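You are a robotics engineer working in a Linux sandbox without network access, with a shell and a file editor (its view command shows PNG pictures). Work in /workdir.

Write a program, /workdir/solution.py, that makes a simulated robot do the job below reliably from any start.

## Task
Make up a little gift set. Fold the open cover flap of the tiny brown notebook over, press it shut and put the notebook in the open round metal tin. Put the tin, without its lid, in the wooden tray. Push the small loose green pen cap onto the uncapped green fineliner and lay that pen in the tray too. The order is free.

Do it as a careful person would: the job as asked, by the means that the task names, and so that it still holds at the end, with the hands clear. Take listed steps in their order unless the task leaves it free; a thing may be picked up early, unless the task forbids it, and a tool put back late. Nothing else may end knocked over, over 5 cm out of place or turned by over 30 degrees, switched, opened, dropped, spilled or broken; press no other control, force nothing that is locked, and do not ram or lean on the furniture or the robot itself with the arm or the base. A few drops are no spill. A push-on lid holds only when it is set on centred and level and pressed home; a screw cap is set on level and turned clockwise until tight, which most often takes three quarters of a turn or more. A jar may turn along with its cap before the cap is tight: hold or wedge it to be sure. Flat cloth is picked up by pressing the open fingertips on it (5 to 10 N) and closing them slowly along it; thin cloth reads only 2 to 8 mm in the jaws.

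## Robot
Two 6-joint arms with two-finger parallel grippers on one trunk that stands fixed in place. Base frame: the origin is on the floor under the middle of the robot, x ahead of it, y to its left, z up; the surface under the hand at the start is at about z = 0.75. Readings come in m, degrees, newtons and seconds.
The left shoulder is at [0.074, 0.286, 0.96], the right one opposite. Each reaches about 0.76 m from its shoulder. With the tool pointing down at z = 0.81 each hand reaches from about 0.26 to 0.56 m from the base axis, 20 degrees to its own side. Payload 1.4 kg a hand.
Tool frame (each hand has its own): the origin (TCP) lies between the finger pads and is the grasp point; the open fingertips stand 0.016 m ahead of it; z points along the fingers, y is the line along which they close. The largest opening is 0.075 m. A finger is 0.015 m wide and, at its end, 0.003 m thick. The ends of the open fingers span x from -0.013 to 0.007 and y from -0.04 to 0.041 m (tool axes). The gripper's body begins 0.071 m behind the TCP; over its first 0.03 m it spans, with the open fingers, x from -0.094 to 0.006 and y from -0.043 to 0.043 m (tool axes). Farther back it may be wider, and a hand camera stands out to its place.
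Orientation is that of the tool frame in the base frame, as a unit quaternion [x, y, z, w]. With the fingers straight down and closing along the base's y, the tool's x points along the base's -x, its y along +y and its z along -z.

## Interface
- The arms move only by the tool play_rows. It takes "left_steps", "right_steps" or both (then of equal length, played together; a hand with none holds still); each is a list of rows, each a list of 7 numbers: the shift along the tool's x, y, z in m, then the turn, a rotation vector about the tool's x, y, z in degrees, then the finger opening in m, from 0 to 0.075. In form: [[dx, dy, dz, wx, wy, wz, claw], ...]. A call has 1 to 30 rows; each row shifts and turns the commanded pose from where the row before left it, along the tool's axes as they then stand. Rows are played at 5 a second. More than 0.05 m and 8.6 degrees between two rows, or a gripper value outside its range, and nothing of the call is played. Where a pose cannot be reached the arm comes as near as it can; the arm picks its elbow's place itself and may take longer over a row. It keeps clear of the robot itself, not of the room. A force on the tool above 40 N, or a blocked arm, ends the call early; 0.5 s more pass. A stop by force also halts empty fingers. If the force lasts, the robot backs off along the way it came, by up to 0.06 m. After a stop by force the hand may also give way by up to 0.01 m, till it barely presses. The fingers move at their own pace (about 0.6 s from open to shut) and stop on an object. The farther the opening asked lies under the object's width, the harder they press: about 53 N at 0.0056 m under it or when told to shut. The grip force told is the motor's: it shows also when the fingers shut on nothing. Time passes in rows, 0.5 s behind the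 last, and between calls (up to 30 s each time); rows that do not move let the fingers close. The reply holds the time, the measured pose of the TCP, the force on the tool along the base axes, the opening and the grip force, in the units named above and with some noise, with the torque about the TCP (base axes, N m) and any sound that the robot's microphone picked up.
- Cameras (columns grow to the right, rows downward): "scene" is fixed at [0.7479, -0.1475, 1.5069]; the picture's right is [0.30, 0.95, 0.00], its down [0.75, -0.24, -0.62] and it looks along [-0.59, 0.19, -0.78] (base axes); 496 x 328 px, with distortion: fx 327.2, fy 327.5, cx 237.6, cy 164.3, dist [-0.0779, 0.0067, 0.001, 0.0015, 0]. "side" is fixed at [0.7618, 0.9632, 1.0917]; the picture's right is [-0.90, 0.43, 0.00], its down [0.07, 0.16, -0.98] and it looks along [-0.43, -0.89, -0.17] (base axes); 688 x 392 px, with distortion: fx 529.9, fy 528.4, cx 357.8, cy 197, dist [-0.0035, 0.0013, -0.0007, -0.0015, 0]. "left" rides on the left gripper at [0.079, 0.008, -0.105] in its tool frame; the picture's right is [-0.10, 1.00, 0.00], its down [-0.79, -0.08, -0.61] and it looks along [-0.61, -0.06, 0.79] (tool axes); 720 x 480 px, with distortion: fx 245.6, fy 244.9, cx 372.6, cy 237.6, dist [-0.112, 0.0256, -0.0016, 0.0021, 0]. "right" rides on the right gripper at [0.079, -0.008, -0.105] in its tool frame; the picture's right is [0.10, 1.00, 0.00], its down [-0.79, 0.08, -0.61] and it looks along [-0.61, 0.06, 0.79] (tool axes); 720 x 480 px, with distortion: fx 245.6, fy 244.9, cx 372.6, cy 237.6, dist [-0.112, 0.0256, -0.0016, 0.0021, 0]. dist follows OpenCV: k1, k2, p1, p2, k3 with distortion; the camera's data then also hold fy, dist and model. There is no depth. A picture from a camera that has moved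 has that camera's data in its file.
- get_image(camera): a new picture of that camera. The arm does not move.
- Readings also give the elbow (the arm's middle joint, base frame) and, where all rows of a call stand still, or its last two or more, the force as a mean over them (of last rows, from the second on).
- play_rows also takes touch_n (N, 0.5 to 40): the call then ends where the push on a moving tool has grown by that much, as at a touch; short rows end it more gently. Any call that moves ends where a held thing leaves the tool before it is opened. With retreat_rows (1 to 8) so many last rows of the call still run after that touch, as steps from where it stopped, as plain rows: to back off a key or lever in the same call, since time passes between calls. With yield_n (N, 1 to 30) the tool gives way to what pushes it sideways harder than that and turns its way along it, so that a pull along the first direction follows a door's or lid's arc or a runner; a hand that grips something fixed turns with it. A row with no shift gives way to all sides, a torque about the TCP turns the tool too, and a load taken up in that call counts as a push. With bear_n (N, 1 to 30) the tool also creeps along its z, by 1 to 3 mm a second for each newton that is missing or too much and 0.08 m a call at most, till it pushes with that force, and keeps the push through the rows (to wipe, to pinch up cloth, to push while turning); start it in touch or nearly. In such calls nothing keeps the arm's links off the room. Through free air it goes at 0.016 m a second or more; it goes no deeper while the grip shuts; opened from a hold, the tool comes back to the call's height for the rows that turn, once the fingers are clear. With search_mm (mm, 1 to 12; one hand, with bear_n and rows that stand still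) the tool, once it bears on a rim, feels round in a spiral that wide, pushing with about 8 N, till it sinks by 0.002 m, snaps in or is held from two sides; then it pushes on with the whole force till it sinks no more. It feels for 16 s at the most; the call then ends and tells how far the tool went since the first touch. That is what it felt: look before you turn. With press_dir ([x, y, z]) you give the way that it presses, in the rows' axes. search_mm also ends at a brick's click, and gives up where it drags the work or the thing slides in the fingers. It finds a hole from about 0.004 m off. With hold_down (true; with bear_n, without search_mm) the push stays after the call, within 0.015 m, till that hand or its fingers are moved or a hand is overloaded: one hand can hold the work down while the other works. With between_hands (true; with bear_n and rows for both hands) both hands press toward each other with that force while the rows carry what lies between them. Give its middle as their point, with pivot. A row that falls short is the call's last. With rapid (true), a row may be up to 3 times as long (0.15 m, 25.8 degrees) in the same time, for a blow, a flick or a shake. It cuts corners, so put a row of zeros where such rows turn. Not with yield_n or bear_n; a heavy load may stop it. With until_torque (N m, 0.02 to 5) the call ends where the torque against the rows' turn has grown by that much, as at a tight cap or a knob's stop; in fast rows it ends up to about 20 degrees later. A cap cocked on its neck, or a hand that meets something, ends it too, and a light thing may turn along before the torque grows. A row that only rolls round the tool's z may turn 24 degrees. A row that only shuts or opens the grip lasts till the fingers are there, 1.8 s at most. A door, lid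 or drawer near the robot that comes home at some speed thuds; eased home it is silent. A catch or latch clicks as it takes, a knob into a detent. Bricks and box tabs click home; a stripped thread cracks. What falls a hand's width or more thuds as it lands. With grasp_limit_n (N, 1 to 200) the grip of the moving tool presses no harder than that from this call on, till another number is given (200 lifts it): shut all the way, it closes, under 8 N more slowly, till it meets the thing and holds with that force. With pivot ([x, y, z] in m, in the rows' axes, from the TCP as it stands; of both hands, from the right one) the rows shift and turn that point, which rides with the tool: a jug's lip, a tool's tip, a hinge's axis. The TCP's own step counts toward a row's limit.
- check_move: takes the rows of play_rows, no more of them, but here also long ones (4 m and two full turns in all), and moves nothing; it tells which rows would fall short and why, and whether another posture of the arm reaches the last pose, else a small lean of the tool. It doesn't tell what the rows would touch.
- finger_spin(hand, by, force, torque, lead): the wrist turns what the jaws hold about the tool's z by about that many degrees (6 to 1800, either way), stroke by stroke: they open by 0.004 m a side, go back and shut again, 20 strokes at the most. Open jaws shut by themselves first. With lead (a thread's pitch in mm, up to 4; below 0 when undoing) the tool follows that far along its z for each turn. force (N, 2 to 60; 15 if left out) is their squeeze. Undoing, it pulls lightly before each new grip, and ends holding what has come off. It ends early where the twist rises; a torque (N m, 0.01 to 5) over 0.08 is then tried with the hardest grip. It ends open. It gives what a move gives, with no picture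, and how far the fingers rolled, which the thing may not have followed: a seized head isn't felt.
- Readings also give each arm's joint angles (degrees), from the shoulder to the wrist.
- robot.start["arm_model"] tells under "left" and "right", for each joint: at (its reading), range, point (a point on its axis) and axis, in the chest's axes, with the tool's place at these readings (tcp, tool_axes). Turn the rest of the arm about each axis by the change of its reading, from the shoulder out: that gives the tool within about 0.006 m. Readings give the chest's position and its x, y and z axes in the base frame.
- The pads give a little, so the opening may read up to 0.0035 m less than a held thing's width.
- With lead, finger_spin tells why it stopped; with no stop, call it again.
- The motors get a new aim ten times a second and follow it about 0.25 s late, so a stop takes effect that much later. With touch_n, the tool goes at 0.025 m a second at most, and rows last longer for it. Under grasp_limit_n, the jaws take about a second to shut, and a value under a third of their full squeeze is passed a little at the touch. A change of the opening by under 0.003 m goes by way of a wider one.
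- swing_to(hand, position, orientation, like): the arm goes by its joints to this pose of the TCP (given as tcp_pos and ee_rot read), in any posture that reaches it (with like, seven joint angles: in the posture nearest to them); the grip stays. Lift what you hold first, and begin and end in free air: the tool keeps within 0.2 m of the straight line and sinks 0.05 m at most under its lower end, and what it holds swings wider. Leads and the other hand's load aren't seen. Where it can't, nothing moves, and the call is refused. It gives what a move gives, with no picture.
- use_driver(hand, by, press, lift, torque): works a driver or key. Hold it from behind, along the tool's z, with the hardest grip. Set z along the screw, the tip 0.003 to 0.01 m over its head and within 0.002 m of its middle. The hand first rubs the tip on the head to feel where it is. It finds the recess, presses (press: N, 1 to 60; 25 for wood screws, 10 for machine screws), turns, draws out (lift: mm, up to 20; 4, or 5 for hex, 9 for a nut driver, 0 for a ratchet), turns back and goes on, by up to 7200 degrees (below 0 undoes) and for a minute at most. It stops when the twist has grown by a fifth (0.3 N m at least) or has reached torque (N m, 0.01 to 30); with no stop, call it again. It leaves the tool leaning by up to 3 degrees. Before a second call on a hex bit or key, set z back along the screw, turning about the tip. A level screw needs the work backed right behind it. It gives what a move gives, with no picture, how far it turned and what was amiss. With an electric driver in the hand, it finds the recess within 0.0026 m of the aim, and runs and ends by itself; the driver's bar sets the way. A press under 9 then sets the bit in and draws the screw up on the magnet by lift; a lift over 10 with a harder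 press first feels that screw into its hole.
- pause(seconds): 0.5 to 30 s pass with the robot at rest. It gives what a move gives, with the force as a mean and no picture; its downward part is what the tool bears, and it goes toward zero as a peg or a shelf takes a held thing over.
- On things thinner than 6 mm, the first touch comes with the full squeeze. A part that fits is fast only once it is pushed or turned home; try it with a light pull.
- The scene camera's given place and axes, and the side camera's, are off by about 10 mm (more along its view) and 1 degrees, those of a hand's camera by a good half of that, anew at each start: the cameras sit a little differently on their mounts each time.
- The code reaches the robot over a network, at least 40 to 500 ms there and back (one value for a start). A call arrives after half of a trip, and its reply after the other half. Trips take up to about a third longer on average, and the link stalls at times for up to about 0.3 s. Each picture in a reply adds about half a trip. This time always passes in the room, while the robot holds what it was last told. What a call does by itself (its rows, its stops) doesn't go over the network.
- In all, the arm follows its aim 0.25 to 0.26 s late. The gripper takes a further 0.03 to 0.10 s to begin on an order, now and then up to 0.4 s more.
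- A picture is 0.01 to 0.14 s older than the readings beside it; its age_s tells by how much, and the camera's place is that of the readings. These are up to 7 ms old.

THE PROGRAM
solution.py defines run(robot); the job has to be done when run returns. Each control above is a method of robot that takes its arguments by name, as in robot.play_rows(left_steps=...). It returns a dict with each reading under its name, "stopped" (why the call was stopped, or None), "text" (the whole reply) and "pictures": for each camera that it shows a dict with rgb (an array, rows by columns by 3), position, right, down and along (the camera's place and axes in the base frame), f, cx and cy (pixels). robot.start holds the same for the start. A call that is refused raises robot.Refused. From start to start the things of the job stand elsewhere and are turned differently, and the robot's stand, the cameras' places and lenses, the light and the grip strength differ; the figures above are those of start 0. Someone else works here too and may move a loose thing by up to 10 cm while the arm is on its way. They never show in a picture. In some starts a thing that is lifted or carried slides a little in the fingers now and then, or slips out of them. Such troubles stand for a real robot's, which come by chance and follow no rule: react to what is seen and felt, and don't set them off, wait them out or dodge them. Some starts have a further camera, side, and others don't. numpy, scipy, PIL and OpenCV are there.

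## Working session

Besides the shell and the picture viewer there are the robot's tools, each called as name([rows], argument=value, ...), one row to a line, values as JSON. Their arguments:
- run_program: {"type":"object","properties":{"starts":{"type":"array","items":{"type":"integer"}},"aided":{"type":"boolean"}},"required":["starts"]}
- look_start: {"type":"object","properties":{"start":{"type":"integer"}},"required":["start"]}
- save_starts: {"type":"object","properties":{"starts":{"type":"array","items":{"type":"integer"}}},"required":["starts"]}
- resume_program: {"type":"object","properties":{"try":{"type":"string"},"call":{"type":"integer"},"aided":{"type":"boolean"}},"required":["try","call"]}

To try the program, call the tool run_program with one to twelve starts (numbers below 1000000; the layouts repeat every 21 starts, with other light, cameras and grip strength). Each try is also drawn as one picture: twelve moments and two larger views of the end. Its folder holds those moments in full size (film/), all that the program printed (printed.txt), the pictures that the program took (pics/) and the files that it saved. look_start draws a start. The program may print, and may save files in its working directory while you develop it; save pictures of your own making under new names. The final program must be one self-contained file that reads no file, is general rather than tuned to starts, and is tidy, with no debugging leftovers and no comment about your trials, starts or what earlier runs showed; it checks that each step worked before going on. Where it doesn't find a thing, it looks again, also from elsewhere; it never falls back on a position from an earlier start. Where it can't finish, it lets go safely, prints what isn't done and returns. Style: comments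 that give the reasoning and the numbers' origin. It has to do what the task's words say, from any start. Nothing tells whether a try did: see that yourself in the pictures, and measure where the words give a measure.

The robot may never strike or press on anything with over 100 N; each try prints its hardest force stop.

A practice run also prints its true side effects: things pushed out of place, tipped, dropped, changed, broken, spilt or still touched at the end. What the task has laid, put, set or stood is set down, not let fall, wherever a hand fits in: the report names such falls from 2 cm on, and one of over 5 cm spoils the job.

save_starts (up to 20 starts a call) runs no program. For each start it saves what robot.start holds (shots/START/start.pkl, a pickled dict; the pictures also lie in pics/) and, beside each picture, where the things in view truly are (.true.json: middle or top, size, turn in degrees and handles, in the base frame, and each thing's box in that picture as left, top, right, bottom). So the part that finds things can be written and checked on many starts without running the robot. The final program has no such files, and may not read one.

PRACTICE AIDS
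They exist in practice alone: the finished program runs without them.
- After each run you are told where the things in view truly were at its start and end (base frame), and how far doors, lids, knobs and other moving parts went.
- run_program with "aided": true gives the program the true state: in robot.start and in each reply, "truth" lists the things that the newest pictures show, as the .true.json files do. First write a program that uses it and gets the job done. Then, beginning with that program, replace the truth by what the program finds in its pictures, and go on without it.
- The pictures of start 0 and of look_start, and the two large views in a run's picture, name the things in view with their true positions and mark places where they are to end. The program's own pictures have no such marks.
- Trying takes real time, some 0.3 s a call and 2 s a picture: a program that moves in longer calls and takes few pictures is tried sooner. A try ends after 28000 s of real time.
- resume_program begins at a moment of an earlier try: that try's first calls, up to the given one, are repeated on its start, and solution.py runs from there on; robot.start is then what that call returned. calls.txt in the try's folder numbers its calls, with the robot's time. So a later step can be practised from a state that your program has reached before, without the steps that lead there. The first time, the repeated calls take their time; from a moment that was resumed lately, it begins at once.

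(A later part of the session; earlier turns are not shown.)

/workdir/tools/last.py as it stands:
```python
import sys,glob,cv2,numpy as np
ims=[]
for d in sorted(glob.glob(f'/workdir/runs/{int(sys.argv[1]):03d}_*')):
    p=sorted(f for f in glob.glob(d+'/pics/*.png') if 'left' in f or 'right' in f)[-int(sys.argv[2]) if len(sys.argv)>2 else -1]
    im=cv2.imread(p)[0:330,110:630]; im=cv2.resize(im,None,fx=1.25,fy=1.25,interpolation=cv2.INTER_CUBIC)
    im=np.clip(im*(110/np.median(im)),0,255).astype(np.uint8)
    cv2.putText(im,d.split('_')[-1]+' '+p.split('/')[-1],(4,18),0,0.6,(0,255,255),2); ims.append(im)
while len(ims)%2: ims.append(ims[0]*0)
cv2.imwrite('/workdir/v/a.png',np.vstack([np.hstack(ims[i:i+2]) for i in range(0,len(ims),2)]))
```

View /workdir/v/a.png

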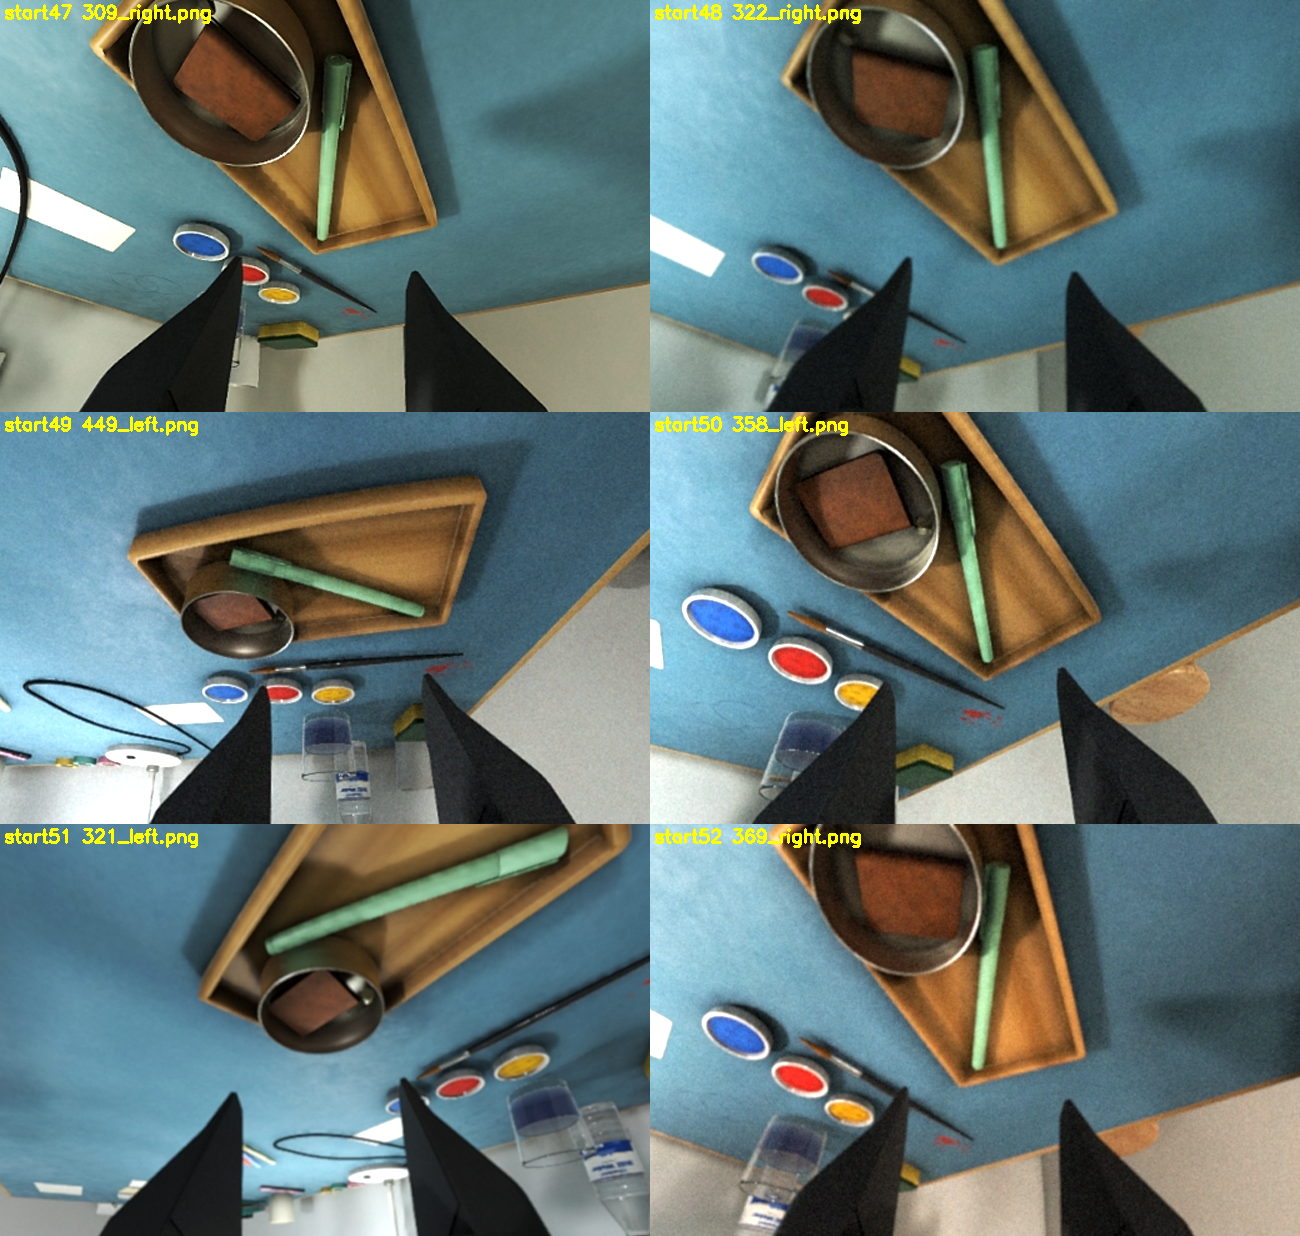

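run_program(starts=[53,54,55,56,57,58])

```text
start 53: the program ran to its end; ended at 494 s after 343 calls; force stops 0; side effects: none; picture: runs/037_start53/film.png
truly, at the start (base frame, m): tiny notebook cover middle [0.52, -0.163, 0.764], turned to 131.4 degrees (shut 0.0, open 180.0); tiny notebook middle [0.52, -0.134, 0.753], turned -90.0 degrees; round tin middle [0.416, -0.046, 0.764], turned -53.0 degrees; wooden display tray middle [0.618, 0.114, 0.759], turned -112.0 degrees; fineliner pen middle [0.419, 0.08, 0.755], turned -90.0 degrees; pen cap middle [0.491, 0.141, 0.756], turned -45.0 degrees; eighth tiny notebook leaf middle [0.52, -0.134, 0.756], turned to 0.0 degrees (shut 0.0, open 180.0); tiny notebook charm middle [0.551, -0.156, 0.755], turned to 0.0 degrees (shut -70.0, open 70.0); pen cap middle [0.725, -0.256, 0.756], turned -123.0 degrees; pen cap middle [0.728, -0.275, 0.756], turned -134.0 degrees; fineliner pen middle [0.734, -0.297, 0.755], turned 45.0 degrees
truly, at the end (base frame, m): tiny notebook cover middle [0.631, 0.178, 0.768], turned to -0.0 degrees (shut 0.0, open 180.0); tiny notebook middle [0.631, 0.178, 0.764], turned -134.0 degrees; round tin middle [0.63, 0.172, 0.768], turned -102.0 degrees; wooden display tray middle [0.615, 0.119, 0.759], turned -111.0 degrees; fineliner pen middle [0.613, 0.095, 0.76], turned -51.0 degrees; thirteenth tiny sketchbook leaf middle [0.705, -0.41, 0.769], turned to 111.0 degrees (shut 0.0, open 180.0); eighth tiny notebook leaf middle [0.63, 0.178, 0.766], turned to -0.0 degrees (shut 0.0, open 180.0); tiny sketchbook cover middle [0.705, -0.415, 0.766], turned to 126.2 degrees (shut 0.0, open 180.0)
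truly, parts that move: tiny notebook cover turns from 0 (shut) to 180 (open) degrees: 131.4 at the start, -0 to 131.4 on the way, -0 at the end; eighth tiny notebook leaf turns from 0 (shut) to 180 (open) degrees: 0 at the start, 0 to 0 on the way, -0 at the end; tiny notebook charm turns from -70 (shut) to 70 (open) degrees: 0 at the start, -70 to 0.5 on the way, -42.1 at the end; thirteenth tiny sketchbook leaf turns from 0 (shut) to 180 (open) degrees: 111 at the start, 111 to 111 on the way, 111 at the end; sixth tiny notebook leaf turns from 0 (shut) to 180 (open) degrees: 0 at the start, 0 to 0 on the way, 0 at the end; fifth tiny notebook leaf turns from 0 (shut) to 180 (open) degrees: 0 at the start, 0 to 0 on the way, -0 at the end; third tiny notebook leaf turns from 0 (shut) to 180 (open) degrees: 0 at the start, 0 to 0 on the way, 0 at the end; twelfth tiny sketchbook leaf turns from 0 (shut) to 180 (open) degrees: 6.8 at the start, 6.8 to 6.8 on the way, 6.8 at the end
Done: the shut notebook in the tin, in the tray.
Done: the capped pen in the tray.

start 54: the program ran to its end; ended at 407 s after 309 calls; force stops 0; side effects: none; picture: runs/037_start54/film.png
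truly, at the start (base frame, m): tiny notebook cover middle [0.37, -0.263, 0.764], turned to 131.4 degrees (shut 0.0, open 180.0); tiny notebook middle [0.37, -0.234, 0.753], turned -90.0 degrees; round tin middle [0.261, -0.086, 0.764], turned -1.0 degrees; wooden display tray middle [0.54, -0.003, 0.759], turned -96.0 degrees; fineliner pen middle [0.269, -0.02, 0.755], turned -90.0 degrees; pen cap middle [0.341, 0.041, 0.756], turned -45.0 degrees; eighth tiny notebook leaf middle [0.37, -0.234, 0.756], turned to 0.0 degrees (shut 0.0, open 180.0); tiny notebook charm middle [0.401, -0.256, 0.755], turned to 0.0 degrees (shut -70.0, open 70.0); pen cap middle [0.575, -0.356, 0.756], turned -123.0 degrees; pen cap middle [0.578, -0.375, 0.756], turned -134.0 degrees; fineliner pen middle [0.584, -0.397, 0.755], turned 45.0 degrees; art brush middle [0.63, 0.05, 0.755], turned -90.0 degrees; pen cap middle [0.583, -0.416, 0.756], turned -150.0 degrees; twelfth tiny sketchbook leaf middle [0.555, -0.487, 0.759], turned to 6.8 degrees (shut 0.0, open 180.0); tiny sketchbook middle [0.555, -0.486, 0.753], turned -89.0 degrees; thirteenth tiny sketchbook leaf middle [0.555, -0.51, 0.769], turned to 111.0 degrees (shut 0.0, open 180.0)
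truly, at the end (base frame, m): tiny notebook cover middle [0.55, -0.055, 0.768], turned to -0.0 degrees (shut 0.0, open 180.0); tiny notebook middle [0.549, -0.054, 0.764], turned 98.0 degrees; round tin middle [0.544, -0.053, 0.768], turned -124.0 degrees; wooden display tray middle [0.54, 0.001, 0.759], turned -96.0 degrees; fineliner pen middle [0.545, 0.025, 0.76], turned -37.0 degrees; twelfth tiny sketchbook leaf middle [0.555, -0.487, 0.759], turned to 6.8 degrees (shut 0.0, open 180.0); eleventh tiny sketchbook leaf middle [0.554, -0.487, 0.758], turned to 4.7 degrees (shut 0.0, open 180.0); tenth tiny sketchbook leaf middle [0.555, -0.487, 0.757], turned to 3.2 degrees (shut 0.0, open 180.0); ninth tiny sketchbook leaf middle [0.555, -0.487, 0.757], turned to 2.2 degrees (shut 0.0, open 180.0); eighth tiny sketchbook leaf middle [0.554, -0.487, 0.756], turned to 1.2 degrees (shut 0.0, open 180.0); thirteenth tiny sketchbook leaf middle [0.555, -0.51, 0.769], turned to 111.0 degrees (shut 0.0, open 180.0); seventh tiny sketchbook leaf middle [0.555, -0.487, 0.755], turned to 0.7 degrees (shut 0.0, open 180.0); sixth tiny sketchbook leaf middle [0.554, -0.486, 0.755], turned to 0.2 degrees (shut 0.0, open 180.0); fifth tiny sketchbook leaf middle [0.554, -0.487, 0.754], turned to -0.0 degrees (shut 0.0, open 180.0); third tiny sketchbook leaf middle [0.554, -0.487, 0.753], turned to -0.0 degrees (shut 0.0, open 180.0); pen cap middle [0.575, -0.356, 0.756], turned -123.0 degrees
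truly, parts that move: tiny notebook cover turns from 0 (shut) to 180 (open) degrees: 131.4 at the start, -0 to 131.4 on the way, -0 at the end; eighth tiny notebook leaf turns from 0 (shut) to 180 (open) degrees: 0 at the start, 0 to 0 on the way, -0 at the end; tiny notebook charm turns from -70 (shut) to 70 (open) degrees: 0 at the start, -70 to 1.2 on the way, -52.7 at the end; twelfth tiny sketchbook leaf turns from 0 (shut) to 180 (open) degrees: 6.8 at the start, 6.8 to 6.8 on the way, 6.8 at the end; thirteenth tiny sketchbook leaf turns from 0 (shut) to 180 (open) degrees: 111 at the start, 111 to 111 on the way, 111 at the end; tiny sketchbook cover turns from 0 (shut) to 180 (open) degrees: 126.2 at the start, 126.2 to 126.2 on the way, 126.2 at the end; fifth tiny notebook leaf turns from 0 (shut) to 180 (open) degrees: 0 at the start, 0 to 0 on the way, 0 at the end; third tiny notebook leaf turns from 0 (shut) to 180 (open) degrees: 0 at the start, 0 to 0 on the way, 0 at the end
Done: the shut notebook in the tin, in the tray.
Done: the capped pen in the tray.

start 55: the program ran to its end; ended at 520 s after 359 calls; force stops 0; side effects: none; picture: runs/037_start55/film.png
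truly, at the start (base frame, m): tiny notebook cover middle [0.32, -0.163, 0.764], turned to 131.4 degrees (shut 0.0, open 180.0); tiny notebook middle [0.32, -0.134, 0.753], turned -90.0 degrees; round tin middle [0.266, -0.045, 0.764], turned -142.0 degrees; wooden display tray middle [0.492, 0.07, 0.759], turned -91.0 degrees; fineliner pen middle [0.219, 0.08, 0.755], turned -90.0 degrees; eighth tiny notebook leaf middle [0.32, -0.134, 0.756], turned to 0.0 degrees (shut 0.0, open 180.0); pen cap middle [0.291, 0.141, 0.756], turned -45.0 degrees; tiny notebook charm middle [0.351, -0.156, 0.755], turned to 0.0 degrees (shut -70.0, open 70.0); pen cap middle [0.525, -0.256, 0.756], turned -123.0 degrees; pen cap middle [0.528, -0.275, 0.756], turned -134.0 degrees; fineliner pen middle [0.534, -0.297, 0.755], turned 45.0 degrees; art brush middle [0.58, 0.15, 0.755], turned -90.0 degrees; pen cap middle [0.533, -0.316, 0.756], turned -150.0 degrees; twelfth tiny sketchbook leaf middle [0.505, -0.387, 0.759], turned to 6.8 degrees (shut 0.0, open 180.0); eleventh tiny sketchbook leaf middle [0.504, -0.387, 0.758], turned to 4.7 degrees (shut 0.0, open 180.0); fineliner pen middle [0.572, -0.287, 0.755], turned -123.0 degrees
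truly, at the end (base frame, m): tiny notebook cover middle [0.503, 0.017, 0.768], turned to -0.0 degrees (shut 0.0, open 180.0); tiny notebook middle [0.503, 0.016, 0.764], turned -163.0 degrees; round tin middle [0.498, 0.013, 0.768], turned -165.0 degrees; wooden display tray middle [0.491, 0.068, 0.759], turned -91.0 degrees; fineliner pen middle [0.49, 0.088, 0.76], turned -29.0 degrees; thirteenth tiny sketchbook leaf middle [0.505, -0.41, 0.769], turned to 111.0 degrees (shut 0.0, open 180.0); fourteenth tiny sketchbook leaf middle [0.505, -0.412, 0.768], turned to 114.0 degrees (shut 0.0, open 180.0); tiny sketchbook cover middle [0.505, -0.415, 0.766], turned to 126.2 degrees (shut 0.0, open 180.0); twelfth tiny sketchbook leaf middle [0.505, -0.387, 0.759], turned to 6.8 degrees (shut 0.0, open 180.0); tiny sketchbook middle [0.505, -0.386, 0.753], turned -89.0 degrees; cobalt gel pen middle [0.529, -0.457, 0.757], turned 151.0 degrees; pen cap middle [0.533, -0.316, 0.756], turned -150.0 degrees; fineliner pen middle [0.534, -0.297, 0.755], turned 45.0 degrees; gel pen middle [0.532, -0.495, 0.757], turned 138.0 degrees; pen cap middle [0.528, -0.275, 0.756], turned -134.0 degrees; pen cap middle [0.525, -0.256, 0.756], turned -123.0 degrees
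truly, parts that move: tiny notebook cover turns from 0 (shut) to 180 (open) degrees: 131.4 at the start, -0 to 131.4 on the way, -0 at the end; eighth tiny notebook leaf turns from 0 (shut) to 180 (open) degrees: 0 at the start, 0 to 0 on the way, -0 at the end; tiny notebook charm turns from -70 (shut) to 70 (open) degrees: 0 at the start, -70 to 1.9 on the way, -55.7 at the end; twelfth tiny sketchbook leaf turns from 0 (shut) to 180 (open) degrees: 6.8 at the start, 6.8 to 6.8 on the way, 6.8 at the end; eleventh tiny sketchbook leaf turns from 0 (shut) to 180 (open) degrees: 4.7 at the start, 4.7 to 4.7 on the way, 4.7 at the end; thirteenth tiny sketchbook leaf turns from 0 (shut) to 180 (open) degrees: 111 at the start, 111 to 111 on the way, 111 at the end; tiny sketchbook cover turns from 0 (shut) to 180 (open) degrees: 126.2 at the start, 126.2 to 126.2 on the way, 126.2 at the end; coral pen button slides from 0 (shut) to 6 (open) mm: -0 at the start, -0 to -0 on the way, -0 at the end
Done: the shut notebook in the tin, in the tray.
Done: the capped pen in the tray.

start 56: the program ran to its end; ended at 1249 s after 931 calls; force stops 0; side effects: none; picture: runs/037_start56/film.png
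truly, at the start (base frame, m): tiny notebook cover middle [0.37, -0.063, 0.764], turned to 131.4 degrees (shut 0.0, open 180.0); tiny notebook middle [0.37, -0.034, 0.753], turned -90.0 degrees; round tin middle [0.315, 0.091, 0.764], turned -81.0 degrees; wooden display tray middle [0.535, 0.096, 0.759], turned -93.0 degrees; fineliner pen middle [0.269, 0.18, 0.755], turned -90.0 degrees; pen cap middle [0.341, 0.241, 0.756], turned -45.0 degrees; eighth tiny notebook leaf middle [0.37, -0.034, 0.756], turned to 0.0 degrees (shut 0.0, open 180.0); tiny notebook charm middle [0.401, -0.056, 0.755], turned to 0.0 degrees (shut -70.0, open 70.0); pen cap middle [0.575, -0.156, 0.756], turned -123.0 degrees; pen cap middle [0.578, -0.175, 0.756], turned -134.0 degrees; fineliner pen middle [0.584, -0.197, 0.755], turned 45.0 degrees; pen cap middle [0.583, -0.216, 0.756], turned -150.0 degrees; twelfth tiny sketchbook leaf middle [0.555, -0.287, 0.759], turned to 6.8 degrees (shut 0.0, open 180.0); eleventh tiny sketchbook leaf middle [0.554, -0.287, 0.758], turned to 4.7 degrees (shut 0.0, open 180.0); tiny sketchbook middle [0.555, -0.286, 0.753], turned -89.0 degrees; thirteenth tiny sketchbook leaf middle [0.555, -0.31, 0.769], turned to 111.0 degrees (shut 0.0, open 180.0)
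truly, at the end (base frame, m): tiny notebook cover middle [0.556, 0.146, 0.768], turned to -0.0 degrees (shut 0.0, open 180.0); tiny notebook middle [0.555, 0.146, 0.764], turned 137.0 degrees; round tin middle [0.549, 0.151, 0.768], turned 47.0 degrees; wooden display tray middle [0.536, 0.097, 0.759], turned -93.0 degrees; fineliner pen middle [0.536, 0.074, 0.761], turned -152.0 degrees; thirteenth tiny sketchbook leaf middle [0.555, -0.31, 0.769], turned to 111.0 degrees (shut 0.0, open 180.0); tiny sketchbook cover middle [0.555, -0.315, 0.766], turned to 126.2 degrees (shut 0.0, open 180.0); twelfth tiny sketchbook leaf middle [0.555, -0.287, 0.759], turned to 6.8 degrees (shut 0.0, open 180.0); tiny sketchbook middle [0.555, -0.286, 0.753], turned -89.0 degrees; cobalt gel pen middle [0.579, -0.357, 0.757], turned 151.0 degrees; gel pen middle [0.582, -0.395, 0.757], turned 138.0 degrees; drawing card middle [0.515, -0.6, 0.75], turned -86.0 degrees; light gel pen middle [0.607, -0.42, 0.756], turned -47.0 degrees; navy gel pen middle [0.611, -0.394, 0.756], turned -44.0 degrees; pen cap middle [0.583, -0.216, 0.756], turned -150.0 degrees; fineliner pen middle [0.609, -0.262, 0.755], turned -150.0 degrees
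truly, parts that move: tiny notebook cover turns from 0 (shut) to 180 (open) degrees: 131.4 at the start, -0 to 131.4 on the way, -0 at the end; eighth tiny notebook leaf turns from 0 (shut) to 180 (open) degrees: 0 at the start, 0 to 0 on the way, -0 at the end; tiny notebook charm turns from -70 (shut) to 70 (open) degrees: 0 at the start, -70 to 0.8 on the way, -59.1 at the end; twelfth tiny sketchbook leaf turns from 0 (shut) to 180 (open) degrees: 6.8 at the start, 6.8 to 6.8 on the way, 6.8 at the end; eleventh tiny sketchbook leaf turns from 0 (shut) to 180 (open) degrees: 4.7 at the start, 4.7 to 4.7 on the way, 4.7 at the end; thirteenth tiny sketchbook leaf turns from 0 (shut) to 180 (open) degrees: 111 at the start, 111 to 111 on the way, 111 at the end; tiny sketchbook cover turns from 0 (shut) to 180 (open) degrees: 126.2 at the start, 126.2 to 126.2 on the way, 126.2 at the end; tenth tiny sketchbook leaf turns from 0 (shut) to 180 (open) degrees: 3.2 at the start, 3.2 to 3.2 on the way, 3.2 at the end
Setback: the cap did not snap home.
Setback: the move ended early (stopped in row 3 (right hand): the arm was blocked; the commanded pose is now the measured one).
Setback: the move ended early (stopped in row 3 (left hand): the arm was blocked; the commanded pose is now the measured one).
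Setback: the cap did not snap home.
Done: the shut notebook in the tin, in the tray.
Done: the capped pen in the tray.

start 57: the program ran to its end; ended at 490 s after 310 calls; force stops 0; side effects: none; picture: runs/037_start57/film.png
truly, at the start (base frame, m): tiny notebook cover middle [0.47, -0.163, 0.764], turned to 131.4 degrees (shut 0.0, open 180.0); tiny notebook middle [0.47, -0.134, 0.753], turned -90.0 degrees; round tin middle [0.449, -0.015, 0.764], turned 68.0 degrees; wooden display tray middle [0.6, 0.105, 0.759], turned -85.0 degrees; fineliner pen middle [0.369, 0.08, 0.755], turned -90.0 degrees; pen cap middle [0.441, 0.141, 0.756], turned -45.0 degrees; eighth tiny notebook leaf middle [0.47, -0.134, 0.756], turned to 0.0 degrees (shut 0.0, open 180.0); tiny notebook charm middle [0.501, -0.156, 0.755], turned to 0.0 degrees (shut -70.0, open 70.0)
truly, at the end (base frame, m): tiny notebook cover middle [0.59, 0.038, 0.766], turned to -0.0 degrees (shut 0.0, open 180.0); tiny notebook middle [0.59, 0.038, 0.762], turned 72.0 degrees; round tin middle [0.592, 0.044, 0.768], turned 116.0 degrees; wooden display tray middle [0.596, 0.1, 0.759], turned -85.0 degrees; fineliner pen middle [0.601, 0.122, 0.76], turned -143.0 degrees; thirteenth tiny sketchbook leaf middle [0.655, -0.41, 0.769], turned to 111.0 degrees (shut 0.0, open 180.0); tiny sketchbook cover middle [0.655, -0.415, 0.766], turned to 126.2 degrees (shut 0.0, open 180.0); twelfth tiny sketchbook leaf middle [0.655, -0.387, 0.759], turned to 6.8 degrees (shut 0.0, open 180.0); pen cap middle [0.568, 0.167, 0.76], turned -142.0 degrees; tiny sketchbook middle [0.655, -0.386, 0.753], turned -89.0 degrees; cobalt gel pen middle [0.679, -0.457, 0.757],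 turned 151.0 degrees; pen cap middle [0.683, -0.316, 0.756], turned -150.0 degrees; fineliner pen middle [0.684, -0.297, 0.755], turned 45.0 degrees; gel pen middle [0.682, -0.495, 0.757], turned 138.0 degrees; pen cap middle [0.678, -0.275, 0.756], turned -134.0 degrees; pen cap middle [0.675, -0.256, 0.756], turned -123.0 degrees
truly, parts that move: tiny notebook cover turns from 0 (shut) to 180 (open) degrees: 131.4 at the start, -0 to 131.4 on the way, -0 at the end; eighth tiny notebook leaf turns from 0 (shut) to 180 (open) degrees: 0 at the start, 0 to 0 on the way, -0 at the end; tiny notebook charm turns from -70 (shut) to 70 (open) degrees: 0 at the start, -70 to 70 on the way, 63.1 at the end; thirteenth tiny sketchbook leaf turns from 0 (shut) to 180 (open) degrees: 111 at the start, 111 to 111 on the way, 111 at the end; tiny sketchbook cover turns from 0 (shut) to 180 (open) degrees: 126.2 at the start, 126.2 to 126.2 on the way, 126.2 at the end; twelfth tiny sketchbook leaf turns from 0 (shut) to 180 (open) degrees: 6.8 at the start, 6.8 to 6.8 on the way, 6.8 at the end; eleventh tiny sketchbook leaf turns from 0 (shut) to 180 (open) degrees: 4.7 at the start, 4.7 to 4.7 on the way, 4.7 at the end; tenth tiny sketchbook leaf turns from 0 (shut) to 180 (open) degrees: 3.2 at the start, 3.2 to 3.2 on the way, 3.2 at the end
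Setback: the move ended early (stopped in row 1 (right hand): the held thing left the tool; the commanded pose is now the measured one).
Done: the shut notebook in the tin, in the tray.
Done: the capped pen in the tray.

start 58: the program ran to its end; ended at 448 s after 295 calls; force stops 0; side effects: none; picture: runs/037_start58/film.png
truly, at the start (base frame, m): tiny notebook cover middle [0.42, -0.163, 0.764], turned to 131.4 degrees (shut 0.0, open 180.0); tiny notebook middle [0.42, -0.134, 0.753], turned -90.0 degrees; round tin middle [0.382, -0.037, 0.764], turned -112.0 degrees; wooden display tray middle [0.555, 0.015, 0.759], turned -113.0 degrees; fineliner pen middle [0.319, 0.08, 0.755], turned -90.0 degrees; eighth tiny notebook leaf middle [0.42, -0.134, 0.756], turned to 0.0 degrees (shut 0.0, open 180.0); pen cap middle [0.391, 0.141, 0.756], turned -45.0 degrees; pen cap middle [0.625, -0.256, 0.756], turned -123.0 degrees; pen cap middle [0.628, -0.275, 0.756], turned -134.0 degrees; fineliner pen middle [0.634, -0.297, 0.755], turned 45.0 degrees; pen cap middle [0.633, -0.316, 0.756], turned -150.0 degrees; twelfth tiny sketchbook leaf middle [0.605, -0.387, 0.759], turned to 6.8 degrees (shut 0.0, open 180.0); tiny sketchbook middle [0.605, -0.386, 0.753], turned -89.0 degrees; thirteenth tiny sketchbook leaf middle [0.605, -0.41, 0.769], turned to 111.0 degrees (shut 0.0, open 180.0); tiny sketchbook cover middle [0.605, -0.415, 0.766], turned to 126.2 degrees (shut 0.0, open 180.0); fineliner pen middle [0.672, -0.287, 0.755], turned -123.0 degrees
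truly, at the end (base frame, m): tiny notebook cover middle [0.517, -0.036, 0.768], turned to -0.0 degrees (shut 0.0, open 180.0); tiny notebook middle [0.518, -0.037, 0.764], turned -58.0 degrees; round tin middle [0.523, -0.036, 0.768], turned -85.0 degrees; wooden display tray middle [0.548, 0.007, 0.759], turned -114.0 degrees; fineliner pen middle [0.567, 0.026, 0.76], turned -174.0 degrees; thirteenth tiny sketchbook leaf middle [0.605, -0.41, 0.769], turned to 111.0 degrees (shut 0.0, open 180.0); tiny sketchbook cover middle [0.605, -0.415, 0.766], turned to 126.2 degrees (shut 0.0, open 180.0); twelfth tiny sketchbook leaf middle [0.605, -0.387, 0.759], turned to 6.8 degrees (shut 0.0, open 180.0); tiny sketchbook middle [0.605, -0.386, 0.753], turned -89.0 degrees; cobalt gel pen middle [0.629, -0.457, 0.757], turned 151.0 degrees; pen cap middle [0.633, -0.316, 0.756], turned -150.0 degrees; gel pen middle [0.632, -0.495, 0.757], turned 138.0 degrees; fineliner pen middle [0.634, -0.297, 0.755], turned 45.0 degrees; pen cap middle [0.628, -0.275, 0.756], turned -134.0 degrees; pen cap middle [0.625, -0.256, 0.756], turned -123.0 degrees; fineliner pen middle [0.659, -0.362, 0.755], turned -150.0 degrees
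truly, parts that move: tiny notebook cover turns from 0 (shut) to 180 (open) degrees: 131.4 at the start, -0 to 131.4 on the way, -0 at the end; eighth tiny notebook leaf turns from 0 (shut) to 180 (open) degrees: 0 at the start, 0 to 0 on the way, -0 at the end; twelfth tiny sketchbook leaf turns from 0 (shut) to 180 (open) degrees: 6.8 at the start, 6.8 to 6.8 on the way, 6.8 at the end; thirteenth tiny sketchbook leaf turns from 0 (shut) to 180 (open) degrees: 111 at the start, 111 to 111 on the way, 111 at the end; tiny sketchbook cover turns from 0 (shut) to 180 (open) degrees: 126.2 at the start, 126.2 to 126.2 on the way, 126.2 at the end; tiny notebook charm turns from -70 (shut) to 70 (open) degrees: 0 at the start, -70 to 1.4 on the way, -55.8 at the end; eleventh tiny sketchbook leaf turns from 0 (shut) to 180 (open) degrees: 4.7 at the start, 4.7 to 4.7 on the way, 4.7 at the end; tenth tiny sketchbook leaf turns from 0 (shut) to 180 (open) degrees: 3.2 at the start, 3.2 to 3.2 on the way, 3.2 at the end
Done: the shut notebook in the tin, in the tray.
Done: the capped pen in the tray.
```

```bash
cd /workdir && python tools/last.py 37
```

```text
(no output)
```

View /workdir/v/a.png

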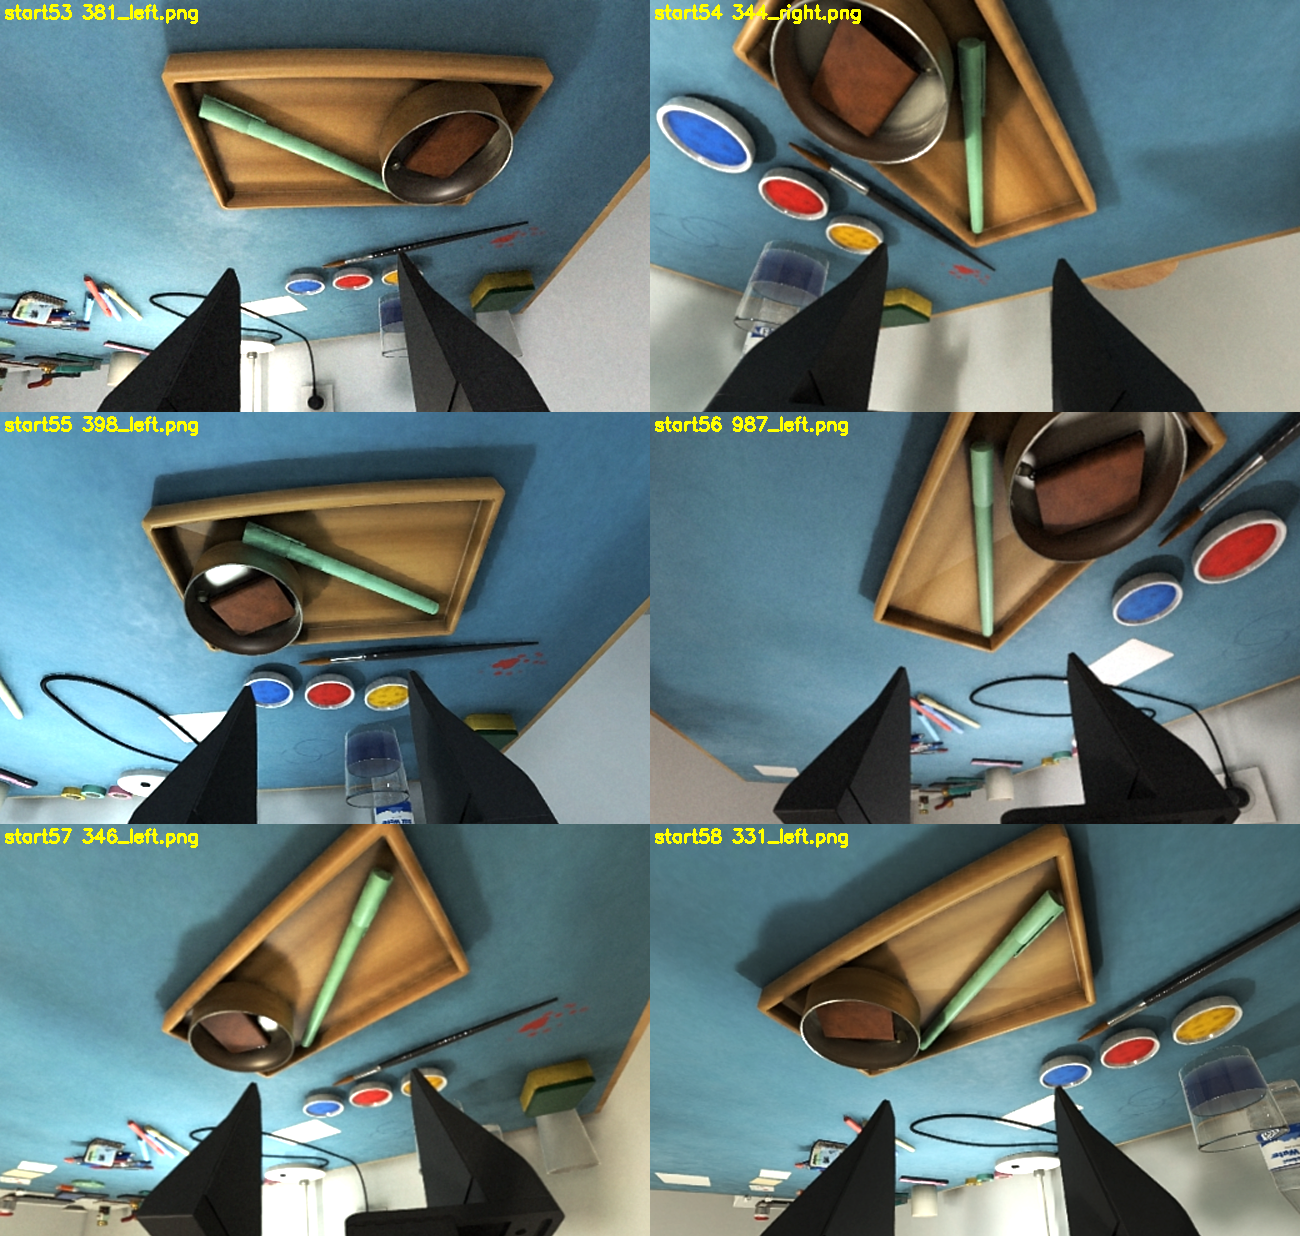

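```bash
cd /workdir && head -c 600 runs/037_start56/calls.txt; echo; grep -n -i "snap\|blocked\|heard\|left the" runs/037_start56/calls.txt runs/037_start57/calls.txt | cut -c1-220 | head; grep get_image runs/037_start56/calls.txt | awk '{printf "%s ", $1}' | cut -c1-1500; echo; ls runs/037_start56/pics/*.png | xargs -n1 basename | sed 's/_left.png/L/;s/_right.png/R/' | tr '\n' ' '
```

```text
1 4.0 s play_rows
2 5.3 s play_rows
3 5.4 s get_image
4 8.8 s play_rows
5 8.9 s get_image
6 12.7 s play_rows
7 12.8 s get_image
8 15.6 s play_rows
9 15.8 s get_image
10 19.5 s play_rows
11 19.7 s get_image
12 23.0 s play_rows
13 23.2 s get_image
14 25.7 s play_rows
15 25.9 s get_image
16 28.8 s play_rows
17 29.0 s get_image
18 31.9 s play_rows
19 32.1 s get_image
20 37.0 s play_rows
21 37.2 s get_image
22 43.0 s play_rows
23 45.6 s play_rows
24 45.8 s get_image
25 48.9 s play_rows
26 49.1 s get_image
27 52.6 s play_rows
28 52.8 s get_image
29 55.5 s play_rows
30 55.7 s get_image
31 59.4 s play
3 5 7 9 11 13 15 17 19 21 24 26 28 30 32 34 36 38 40 42 44 46 64 66 68 70 72 82 84 99 102 104 106 108 117 119 129 131 133 135 145 147 149 151 162 164 179 181 188 190 192 194 204 208 209 212 213 300 322 339 342 344 346 348 357 359 362 364 374 380 381 438 457 479 482 484 486 488 499 501 504 506 516 521 522 564 584 602 605 607 609 611 622 624 627 629 639 643 644 647 648 721 739 759 762 764 766 768 778 780 795 797 807 809 812 814 824 829 830 867 883 886 889 892 894 903 905 920 922 924 926 928 930 

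000L 000R 000_scene.png 000_side.png 004L 006L 009L 011L 014L 016L 019L 021L 024L 027L 031R 034R 036R 039R 041R 044R 046R 049R 051R 054R 057R 059R 080R 083R 085R 087R 089R 101R 103R 120R 124L 126L 128L 130L 140L 143L 154L 156L 158L 160L 171L 173L 175L 177L 189L 191L 208R 210R 217R 219R 222L 224L 234L 239L 240R 243L 244R 337L 360R 378L 381R 383R 385R 387R 396R 399R 402L 404L 414L 421L 422R 481L 501R 524L 527R 529R 531R 533R 544R 546R 550L 552L 562L 567L 568R 611L 632R 651L 654R 656R 658R 660R 671R 673R 676L 678L 689L 693L 694R 697L 698R 773L 791R 812L 815R 817R 819R 821R 831R 833R 849R 851R 861R 863R 866L 868L 878L 883L 884R 922R 939R 942L 945R 948L 950L 959L 961L 977L 979L 981L 983L 985L 987L 
```

```bash
cd /workdir && cat > tools/pk.py <<'EOF'
import sys,glob,cv2,numpy as np
d=glob.glob(f'/workdir/runs/{sys.argv[1]}')[0]; x0,y0,x1,y1,cols=map(int,sys.argv[2].split(',')); ims=[]
for n in sys.argv[3:]:
    p=glob.glob(f'{d}/pics/{int(n):03d}_*.png')[0]
    im=cv2.imread(p)[y0:y1,x0:x1]; k=1280/cols/(x1-x0); im=cv2.resize(im,None,fx=k,fy=k,interpolation=cv2.INTER_CUBIC)
    im=np.clip(im*(100/np.median(im)),0,255).astype(np.uint8)
    cv2.putText(im,p.split('/')[-1],(4,18),0,0.6,(0,255,255),2); ims.append(im)
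while len(ims)%cols: ims.append(ims[0]*0)
cv2.imwrite('/workdir/v/a.png',np.vstack([np.hstack(ims[i:i+cols]) for i in range(0,len(ims),cols)]))
EOF
python tools/pk.py 037_start56 260,40,480,260,4 243 244 421 422 567 568 697 698 883 884 922 939
```

```text
(no output)
```

View /workdir/v/a.png

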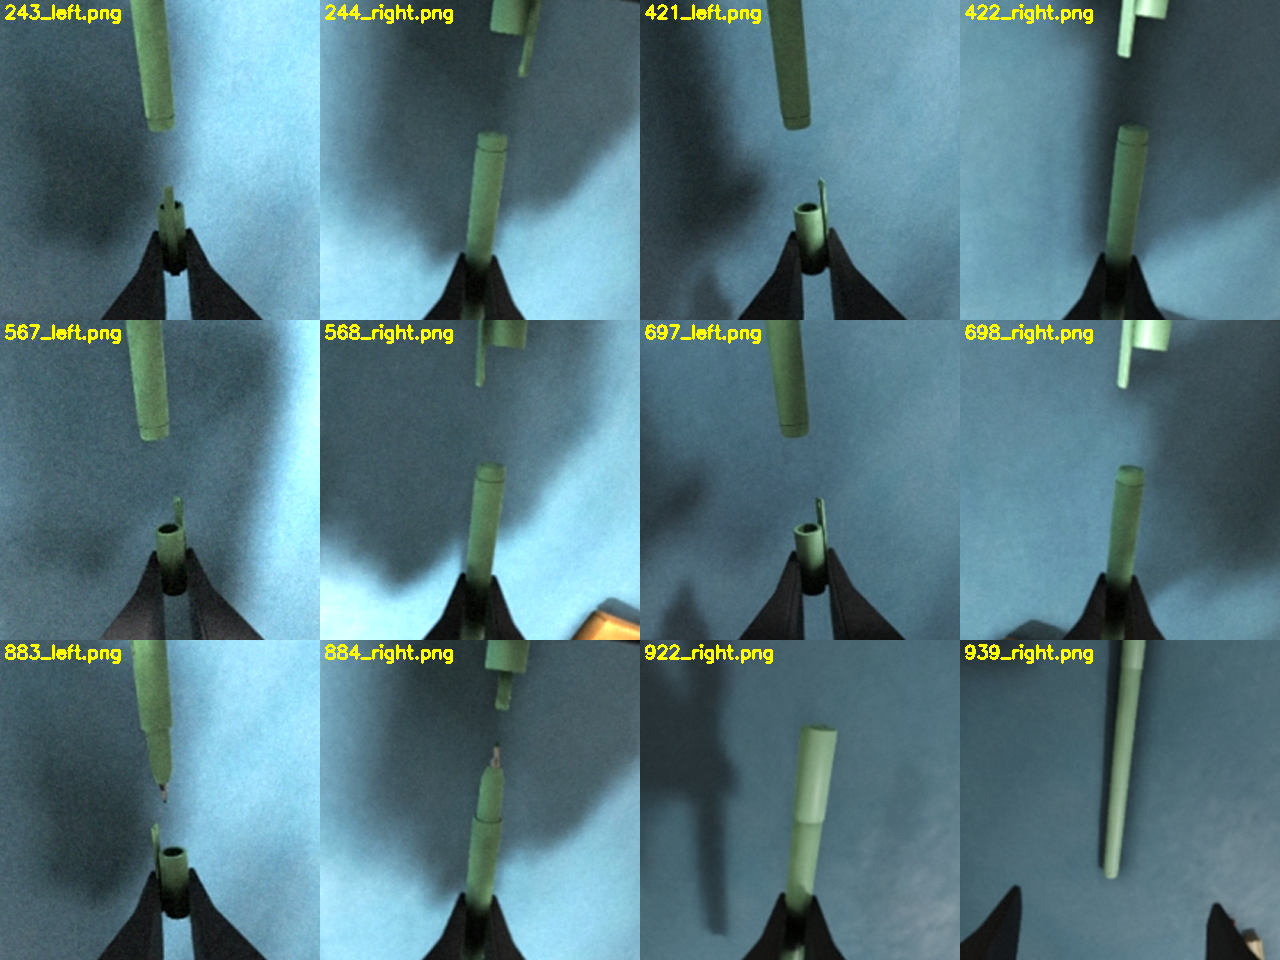

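```bash
cd /workdir && cp final.py final_v1.py && sed -i 's/s.n>800/s.n>345/' src/dev.py && tools/b.sh e9; cat tools/off.py | head -40; cat tools/lg.sh
```

```text
import sys,glob,os
sys.path.insert(0,'/workdir/tools')
from mont import *
for f in sorted(glob.glob('/workdir/src/[a-y]_*.py'))+['/workdir/src/dev.py']:
    exec(compile(open(f).read(),f,'exec'))
def R_(run): return glob.glob(f'/workdir/runs/{run}*')[0]
def load_survey(run,ck='calib'):
    rig,_=DEV_restore(None,f'{R_(run)}/ck_{ck}.pkl')
    V=load_views(run,"0[0-4]*")[:20]
    for v in V:
        a=rig.left if v.side=='left' else rig.right; v.correct(a.errors,a.mount)
    return rig,V
def load_views(run,pat='*'):
    out=[]
    for f in sorted(glob.glob(f'{R_(run)}/{pat}.pkl')):
        if '_view_' in f:
            v=unview(pickle.load(open(f,'rb'))); v.name=os.path.basename(f)[:-4].replace('_view',''); out.append(v)
    return out
def topview(v,c,half,res,z):
    x,y=np.meshgrid(c[0]+np.arange(half[0],-half[0],-res),c[1]+np.arange(half[1],-half[1],-res),indexing='ij')
    return sample(v.rgb,v.pixels(np.stack([x,y,0*x+z],-1)))[:,:,::-1].copy()
def old(run,rig):
    out=[]
    for f in sorted(glob.glob(f'/workdir/runs/{run}/v*.pkl')):
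        d=pickle.load(open(f,'rb'))
        if d['cam']=='scene': continue
        rig.reading=d['r']; a=getattr(rig,d['cam']); a.note_swing(); out.append(View(d['pic'],a))
    return out
def R_(run):
    return '/workdir/runs/'+run if os.path.isdir('/workdir/runs/'+run) else glob.glob(f'/workdir/runs/{run}*')[0]
#!/bin/bash
# lg.sh run [grep -v pattern]
d=$(ls -d /workdir/runs/$1* | tail -1)
grep -Ev "${2:-xxxxx}" $d/log.txt | sed -E 's/np.float64//g; s/array//g; s/ +/ /g; s/\[ /[/g; s/ \]/]/g' | cut -c1-${3:-200}
```

run_program(starts=[56,57], aided=true)

```text
start 56: the program ran to its end; ended at 467 s after 336 calls; force stops 0; side effects: none; picture: runs/038_start56/film.png
truly, at the start (base frame, m): tiny notebook cover middle [0.37, -0.063, 0.764], turned to 131.4 degrees (shut 0.0, open 180.0); tiny notebook middle [0.37, -0.034, 0.753], turned -90.0 degrees; round tin middle [0.315, 0.091, 0.764], turned -81.0 degrees; wooden display tray middle [0.535, 0.096, 0.759], turned -93.0 degrees; fineliner pen middle [0.269, 0.18, 0.755], turned -90.0 degrees; pen cap middle [0.341, 0.241, 0.756], turned -45.0 degrees; eighth tiny notebook leaf middle [0.37, -0.034, 0.756], turned to 0.0 degrees (shut 0.0, open 180.0); tiny notebook charm middle [0.401, -0.056, 0.755], turned to 0.0 degrees (shut -70.0, open 70.0); pen cap middle [0.575, -0.156, 0.756], turned -123.0 degrees; pen cap middle [0.578, -0.175, 0.756], turned -134.0 degrees; fineliner pen middle [0.584, -0.197, 0.755], turned 45.0 degrees; pen cap middle [0.583, -0.216, 0.756], turned -150.0 degrees; twelfth tiny sketchbook leaf middle [0.555, -0.287, 0.759], turned to 6.8 degrees (shut 0.0, open 180.0); eleventh tiny sketchbook leaf middle [0.554, -0.287, 0.758], turned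 to 4.7 degrees (shut 0.0, open 180.0); tiny sketchbook middle [0.555, -0.286, 0.753], turned -89.0 degrees; thirteenth tiny sketchbook leaf middle [0.555, -0.31, 0.769], turned to 111.0 degrees (shut 0.0, open 180.0)
truly, at the end (base frame, m): tiny notebook cover middle [0.555, 0.149, 0.768], turned to -0.0 degrees (shut 0.0, open 180.0); tiny notebook middle [0.554, 0.148, 0.764], turned 167.0 degrees; round tin middle [0.548, 0.149, 0.768], turned 61.0 degrees; wooden display tray middle [0.535, 0.095, 0.759], turned -93.0 degrees; fineliner pen middle [0.535, 0.073, 0.76], turned -151.0 degrees; thirteenth tiny sketchbook leaf middle [0.555, -0.31, 0.769], turned to 111.0 degrees (shut 0.0, open 180.0); fourteenth tiny sketchbook leaf middle [0.555, -0.312, 0.768], turned to 114.0 degrees (shut 0.0, open 180.0); tiny sketchbook cover middle [0.555, -0.315, 0.766], turned to 126.2 degrees (shut 0.0, open 180.0); twelfth tiny sketchbook leaf middle [0.555, -0.287, 0.759], turned to 6.8 degrees (shut 0.0, open 180.0); tiny sketchbook middle [0.555, -0.286, 0.753], turned -89.0 degrees; cobalt gel pen middle [0.579, -0.357, 0.757], turned 151.0 degrees; gel pen middle [0.582, -0.395, 0.757], turned 138.0 degrees; drawing card middle [0.515, -0.6, 0.75], turned -86.0 degrees; light gel pen middle [0.607, -0.42, 0.756], turned -47.0 degrees; navy gel pen middle [0.611, -0.394, 0.756], turned -44.0 degrees; pen cap middle [0.583, -0.216, 0.756], turned -150.0 degrees
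truly, parts that move: tiny notebook cover turns from 0 (shut) to 180 (open) degrees: 131.4 at the start, -0 to 131.4 on the way, -0 at the end; eighth tiny notebook leaf turns from 0 (shut) to 180 (open) degrees: 0 at the start, 0 to 0 on the way, -0 at the end; tiny notebook charm turns from -70 (shut) to 70 (open) degrees: 0 at the start, -70 to 1.5 on the way, -64 at the end; twelfth tiny sketchbook leaf turns from 0 (shut) to 180 (open) degrees: 6.8 at the start, 6.8 to 6.8 on the way, 6.8 at the end; eleventh tiny sketchbook leaf turns from 0 (shut) to 180 (open) degrees: 4.7 at the start, 4.7 to 4.7 on the way, 4.7 at the end; thirteenth tiny sketchbook leaf turns from 0 (shut) to 180 (open) degrees: 111 at the start, 111 to 111 on the way, 111 at the end; tiny sketchbook cover turns from 0 (shut) to 180 (open) degrees: 126.2 at the start, 126.2 to 126.2 on the way, 126.2 at the end; tenth tiny sketchbook leaf turns from 0 (shut) to 180 (open) degrees: 3.2 at the start, 3.2 to 3.2 on the way, 3.2 at the end
Done: the shut notebook in the tin, in the tray.
Done: the capped pen in the tray.

start 57: the program ran to its end; ended at 519 s after 333 calls; force stops 0; side effects: none; picture: runs/038_start57/film.png
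truly, at the start (base frame, m): tiny notebook cover middle [0.47, -0.163, 0.764], turned to 131.4 degrees (shut 0.0, open 180.0); tiny notebook middle [0.47, -0.134, 0.753], turned -90.0 degrees; round tin middle [0.449, -0.015, 0.764], turned 68.0 degrees; wooden display tray middle [0.6, 0.105, 0.759], turned -85.0 degrees; fineliner pen middle [0.369, 0.08, 0.755], turned -90.0 degrees; pen cap middle [0.441, 0.141, 0.756], turned -45.0 degrees; eighth tiny notebook leaf middle [0.47, -0.134, 0.756], turned to 0.0 degrees (shut 0.0, open 180.0); tiny notebook charm middle [0.501, -0.156, 0.755], turned to 0.0 degrees (shut -70.0, open 70.0)
truly, at the end (base frame, m): tiny notebook cover middle [0.598, 0.042, 0.768], turned to -0.0 degrees (shut 0.0, open 180.0); tiny notebook middle [0.598, 0.042, 0.764], turned 90.0 degrees; round tin middle [0.594, 0.045, 0.768], turned 128.0 degrees; wooden display tray middle [0.597, 0.101, 0.759], turned -85.0 degrees; fineliner pen middle [0.604, 0.122, 0.76], turned -144.0 degrees; thirteenth tiny sketchbook leaf middle [0.655, -0.41, 0.769], turned to 111.0 degrees (shut 0.0, open 180.0); tiny sketchbook cover middle [0.655, -0.415, 0.766], turned to 126.2 degrees (shut 0.0, open 180.0); twelfth tiny sketchbook leaf middle [0.655, -0.387, 0.759], turned to 6.8 degrees (shut 0.0, open 180.0); tiny sketchbook middle [0.655, -0.386, 0.753], turned -89.0 degrees; pen cap middle [0.571, 0.168, 0.76], turned -144.0 degrees; cobalt gel pen middle [0.679, -0.457, 0.757], turned 151.0 degrees; pen cap middle [0.683, -0.316, 0.756], turned -150.0 degrees; gel pen middle [0.682, -0.495, 0.757], turned 138.0 degrees; fineliner pen middle [0.684, -0.297, 0.755], turned 45.0 degrees; pen cap middle [0.678, -0.275, 0.756], turned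 -134.0 degrees; pen cap middle [0.675, -0.256, 0.756], turned -123.0 degrees
truly, parts that move: tiny notebook cover turns from 0 (shut) to 180 (open) degrees: 131.4 at the start, -0 to 131.4 on the way, -0 at the end; eighth tiny notebook leaf turns from 0 (shut) to 180 (open) degrees: 0 at the start, 0 to 0 on the way, -0 at the end; tiny notebook charm turns from -70 (shut) to 70 (open) degrees: 0 at the start, -70 to 0.8 on the way, -53.9 at the end; thirteenth tiny sketchbook leaf turns from 0 (shut) to 180 (open) degrees: 111 at the start, 111 to 111 on the way, 111 at the end; tiny sketchbook cover turns from 0 (shut) to 180 (open) degrees: 126.2 at the start, 126.2 to 126.2 on the way, 126.2 at the end; twelfth tiny sketchbook leaf turns from 0 (shut) to 180 (open) degrees: 6.8 at the start, 6.8 to 6.8 on the way, 6.8 at the end; eleventh tiny sketchbook leaf turns from 0 (shut) to 180 (open) degrees: 4.7 at the start, 4.7 to 4.7 on the way, 4.7 at the end; tenth tiny sketchbook leaf turns from 0 (shut) to 180 (open) degrees: 3.2 at the start, 3.2 to 3.2 on the way, 3.2 at the end
Done: the shut notebook in the tin, in the tray.
Done: the capped pen in the tray.
```

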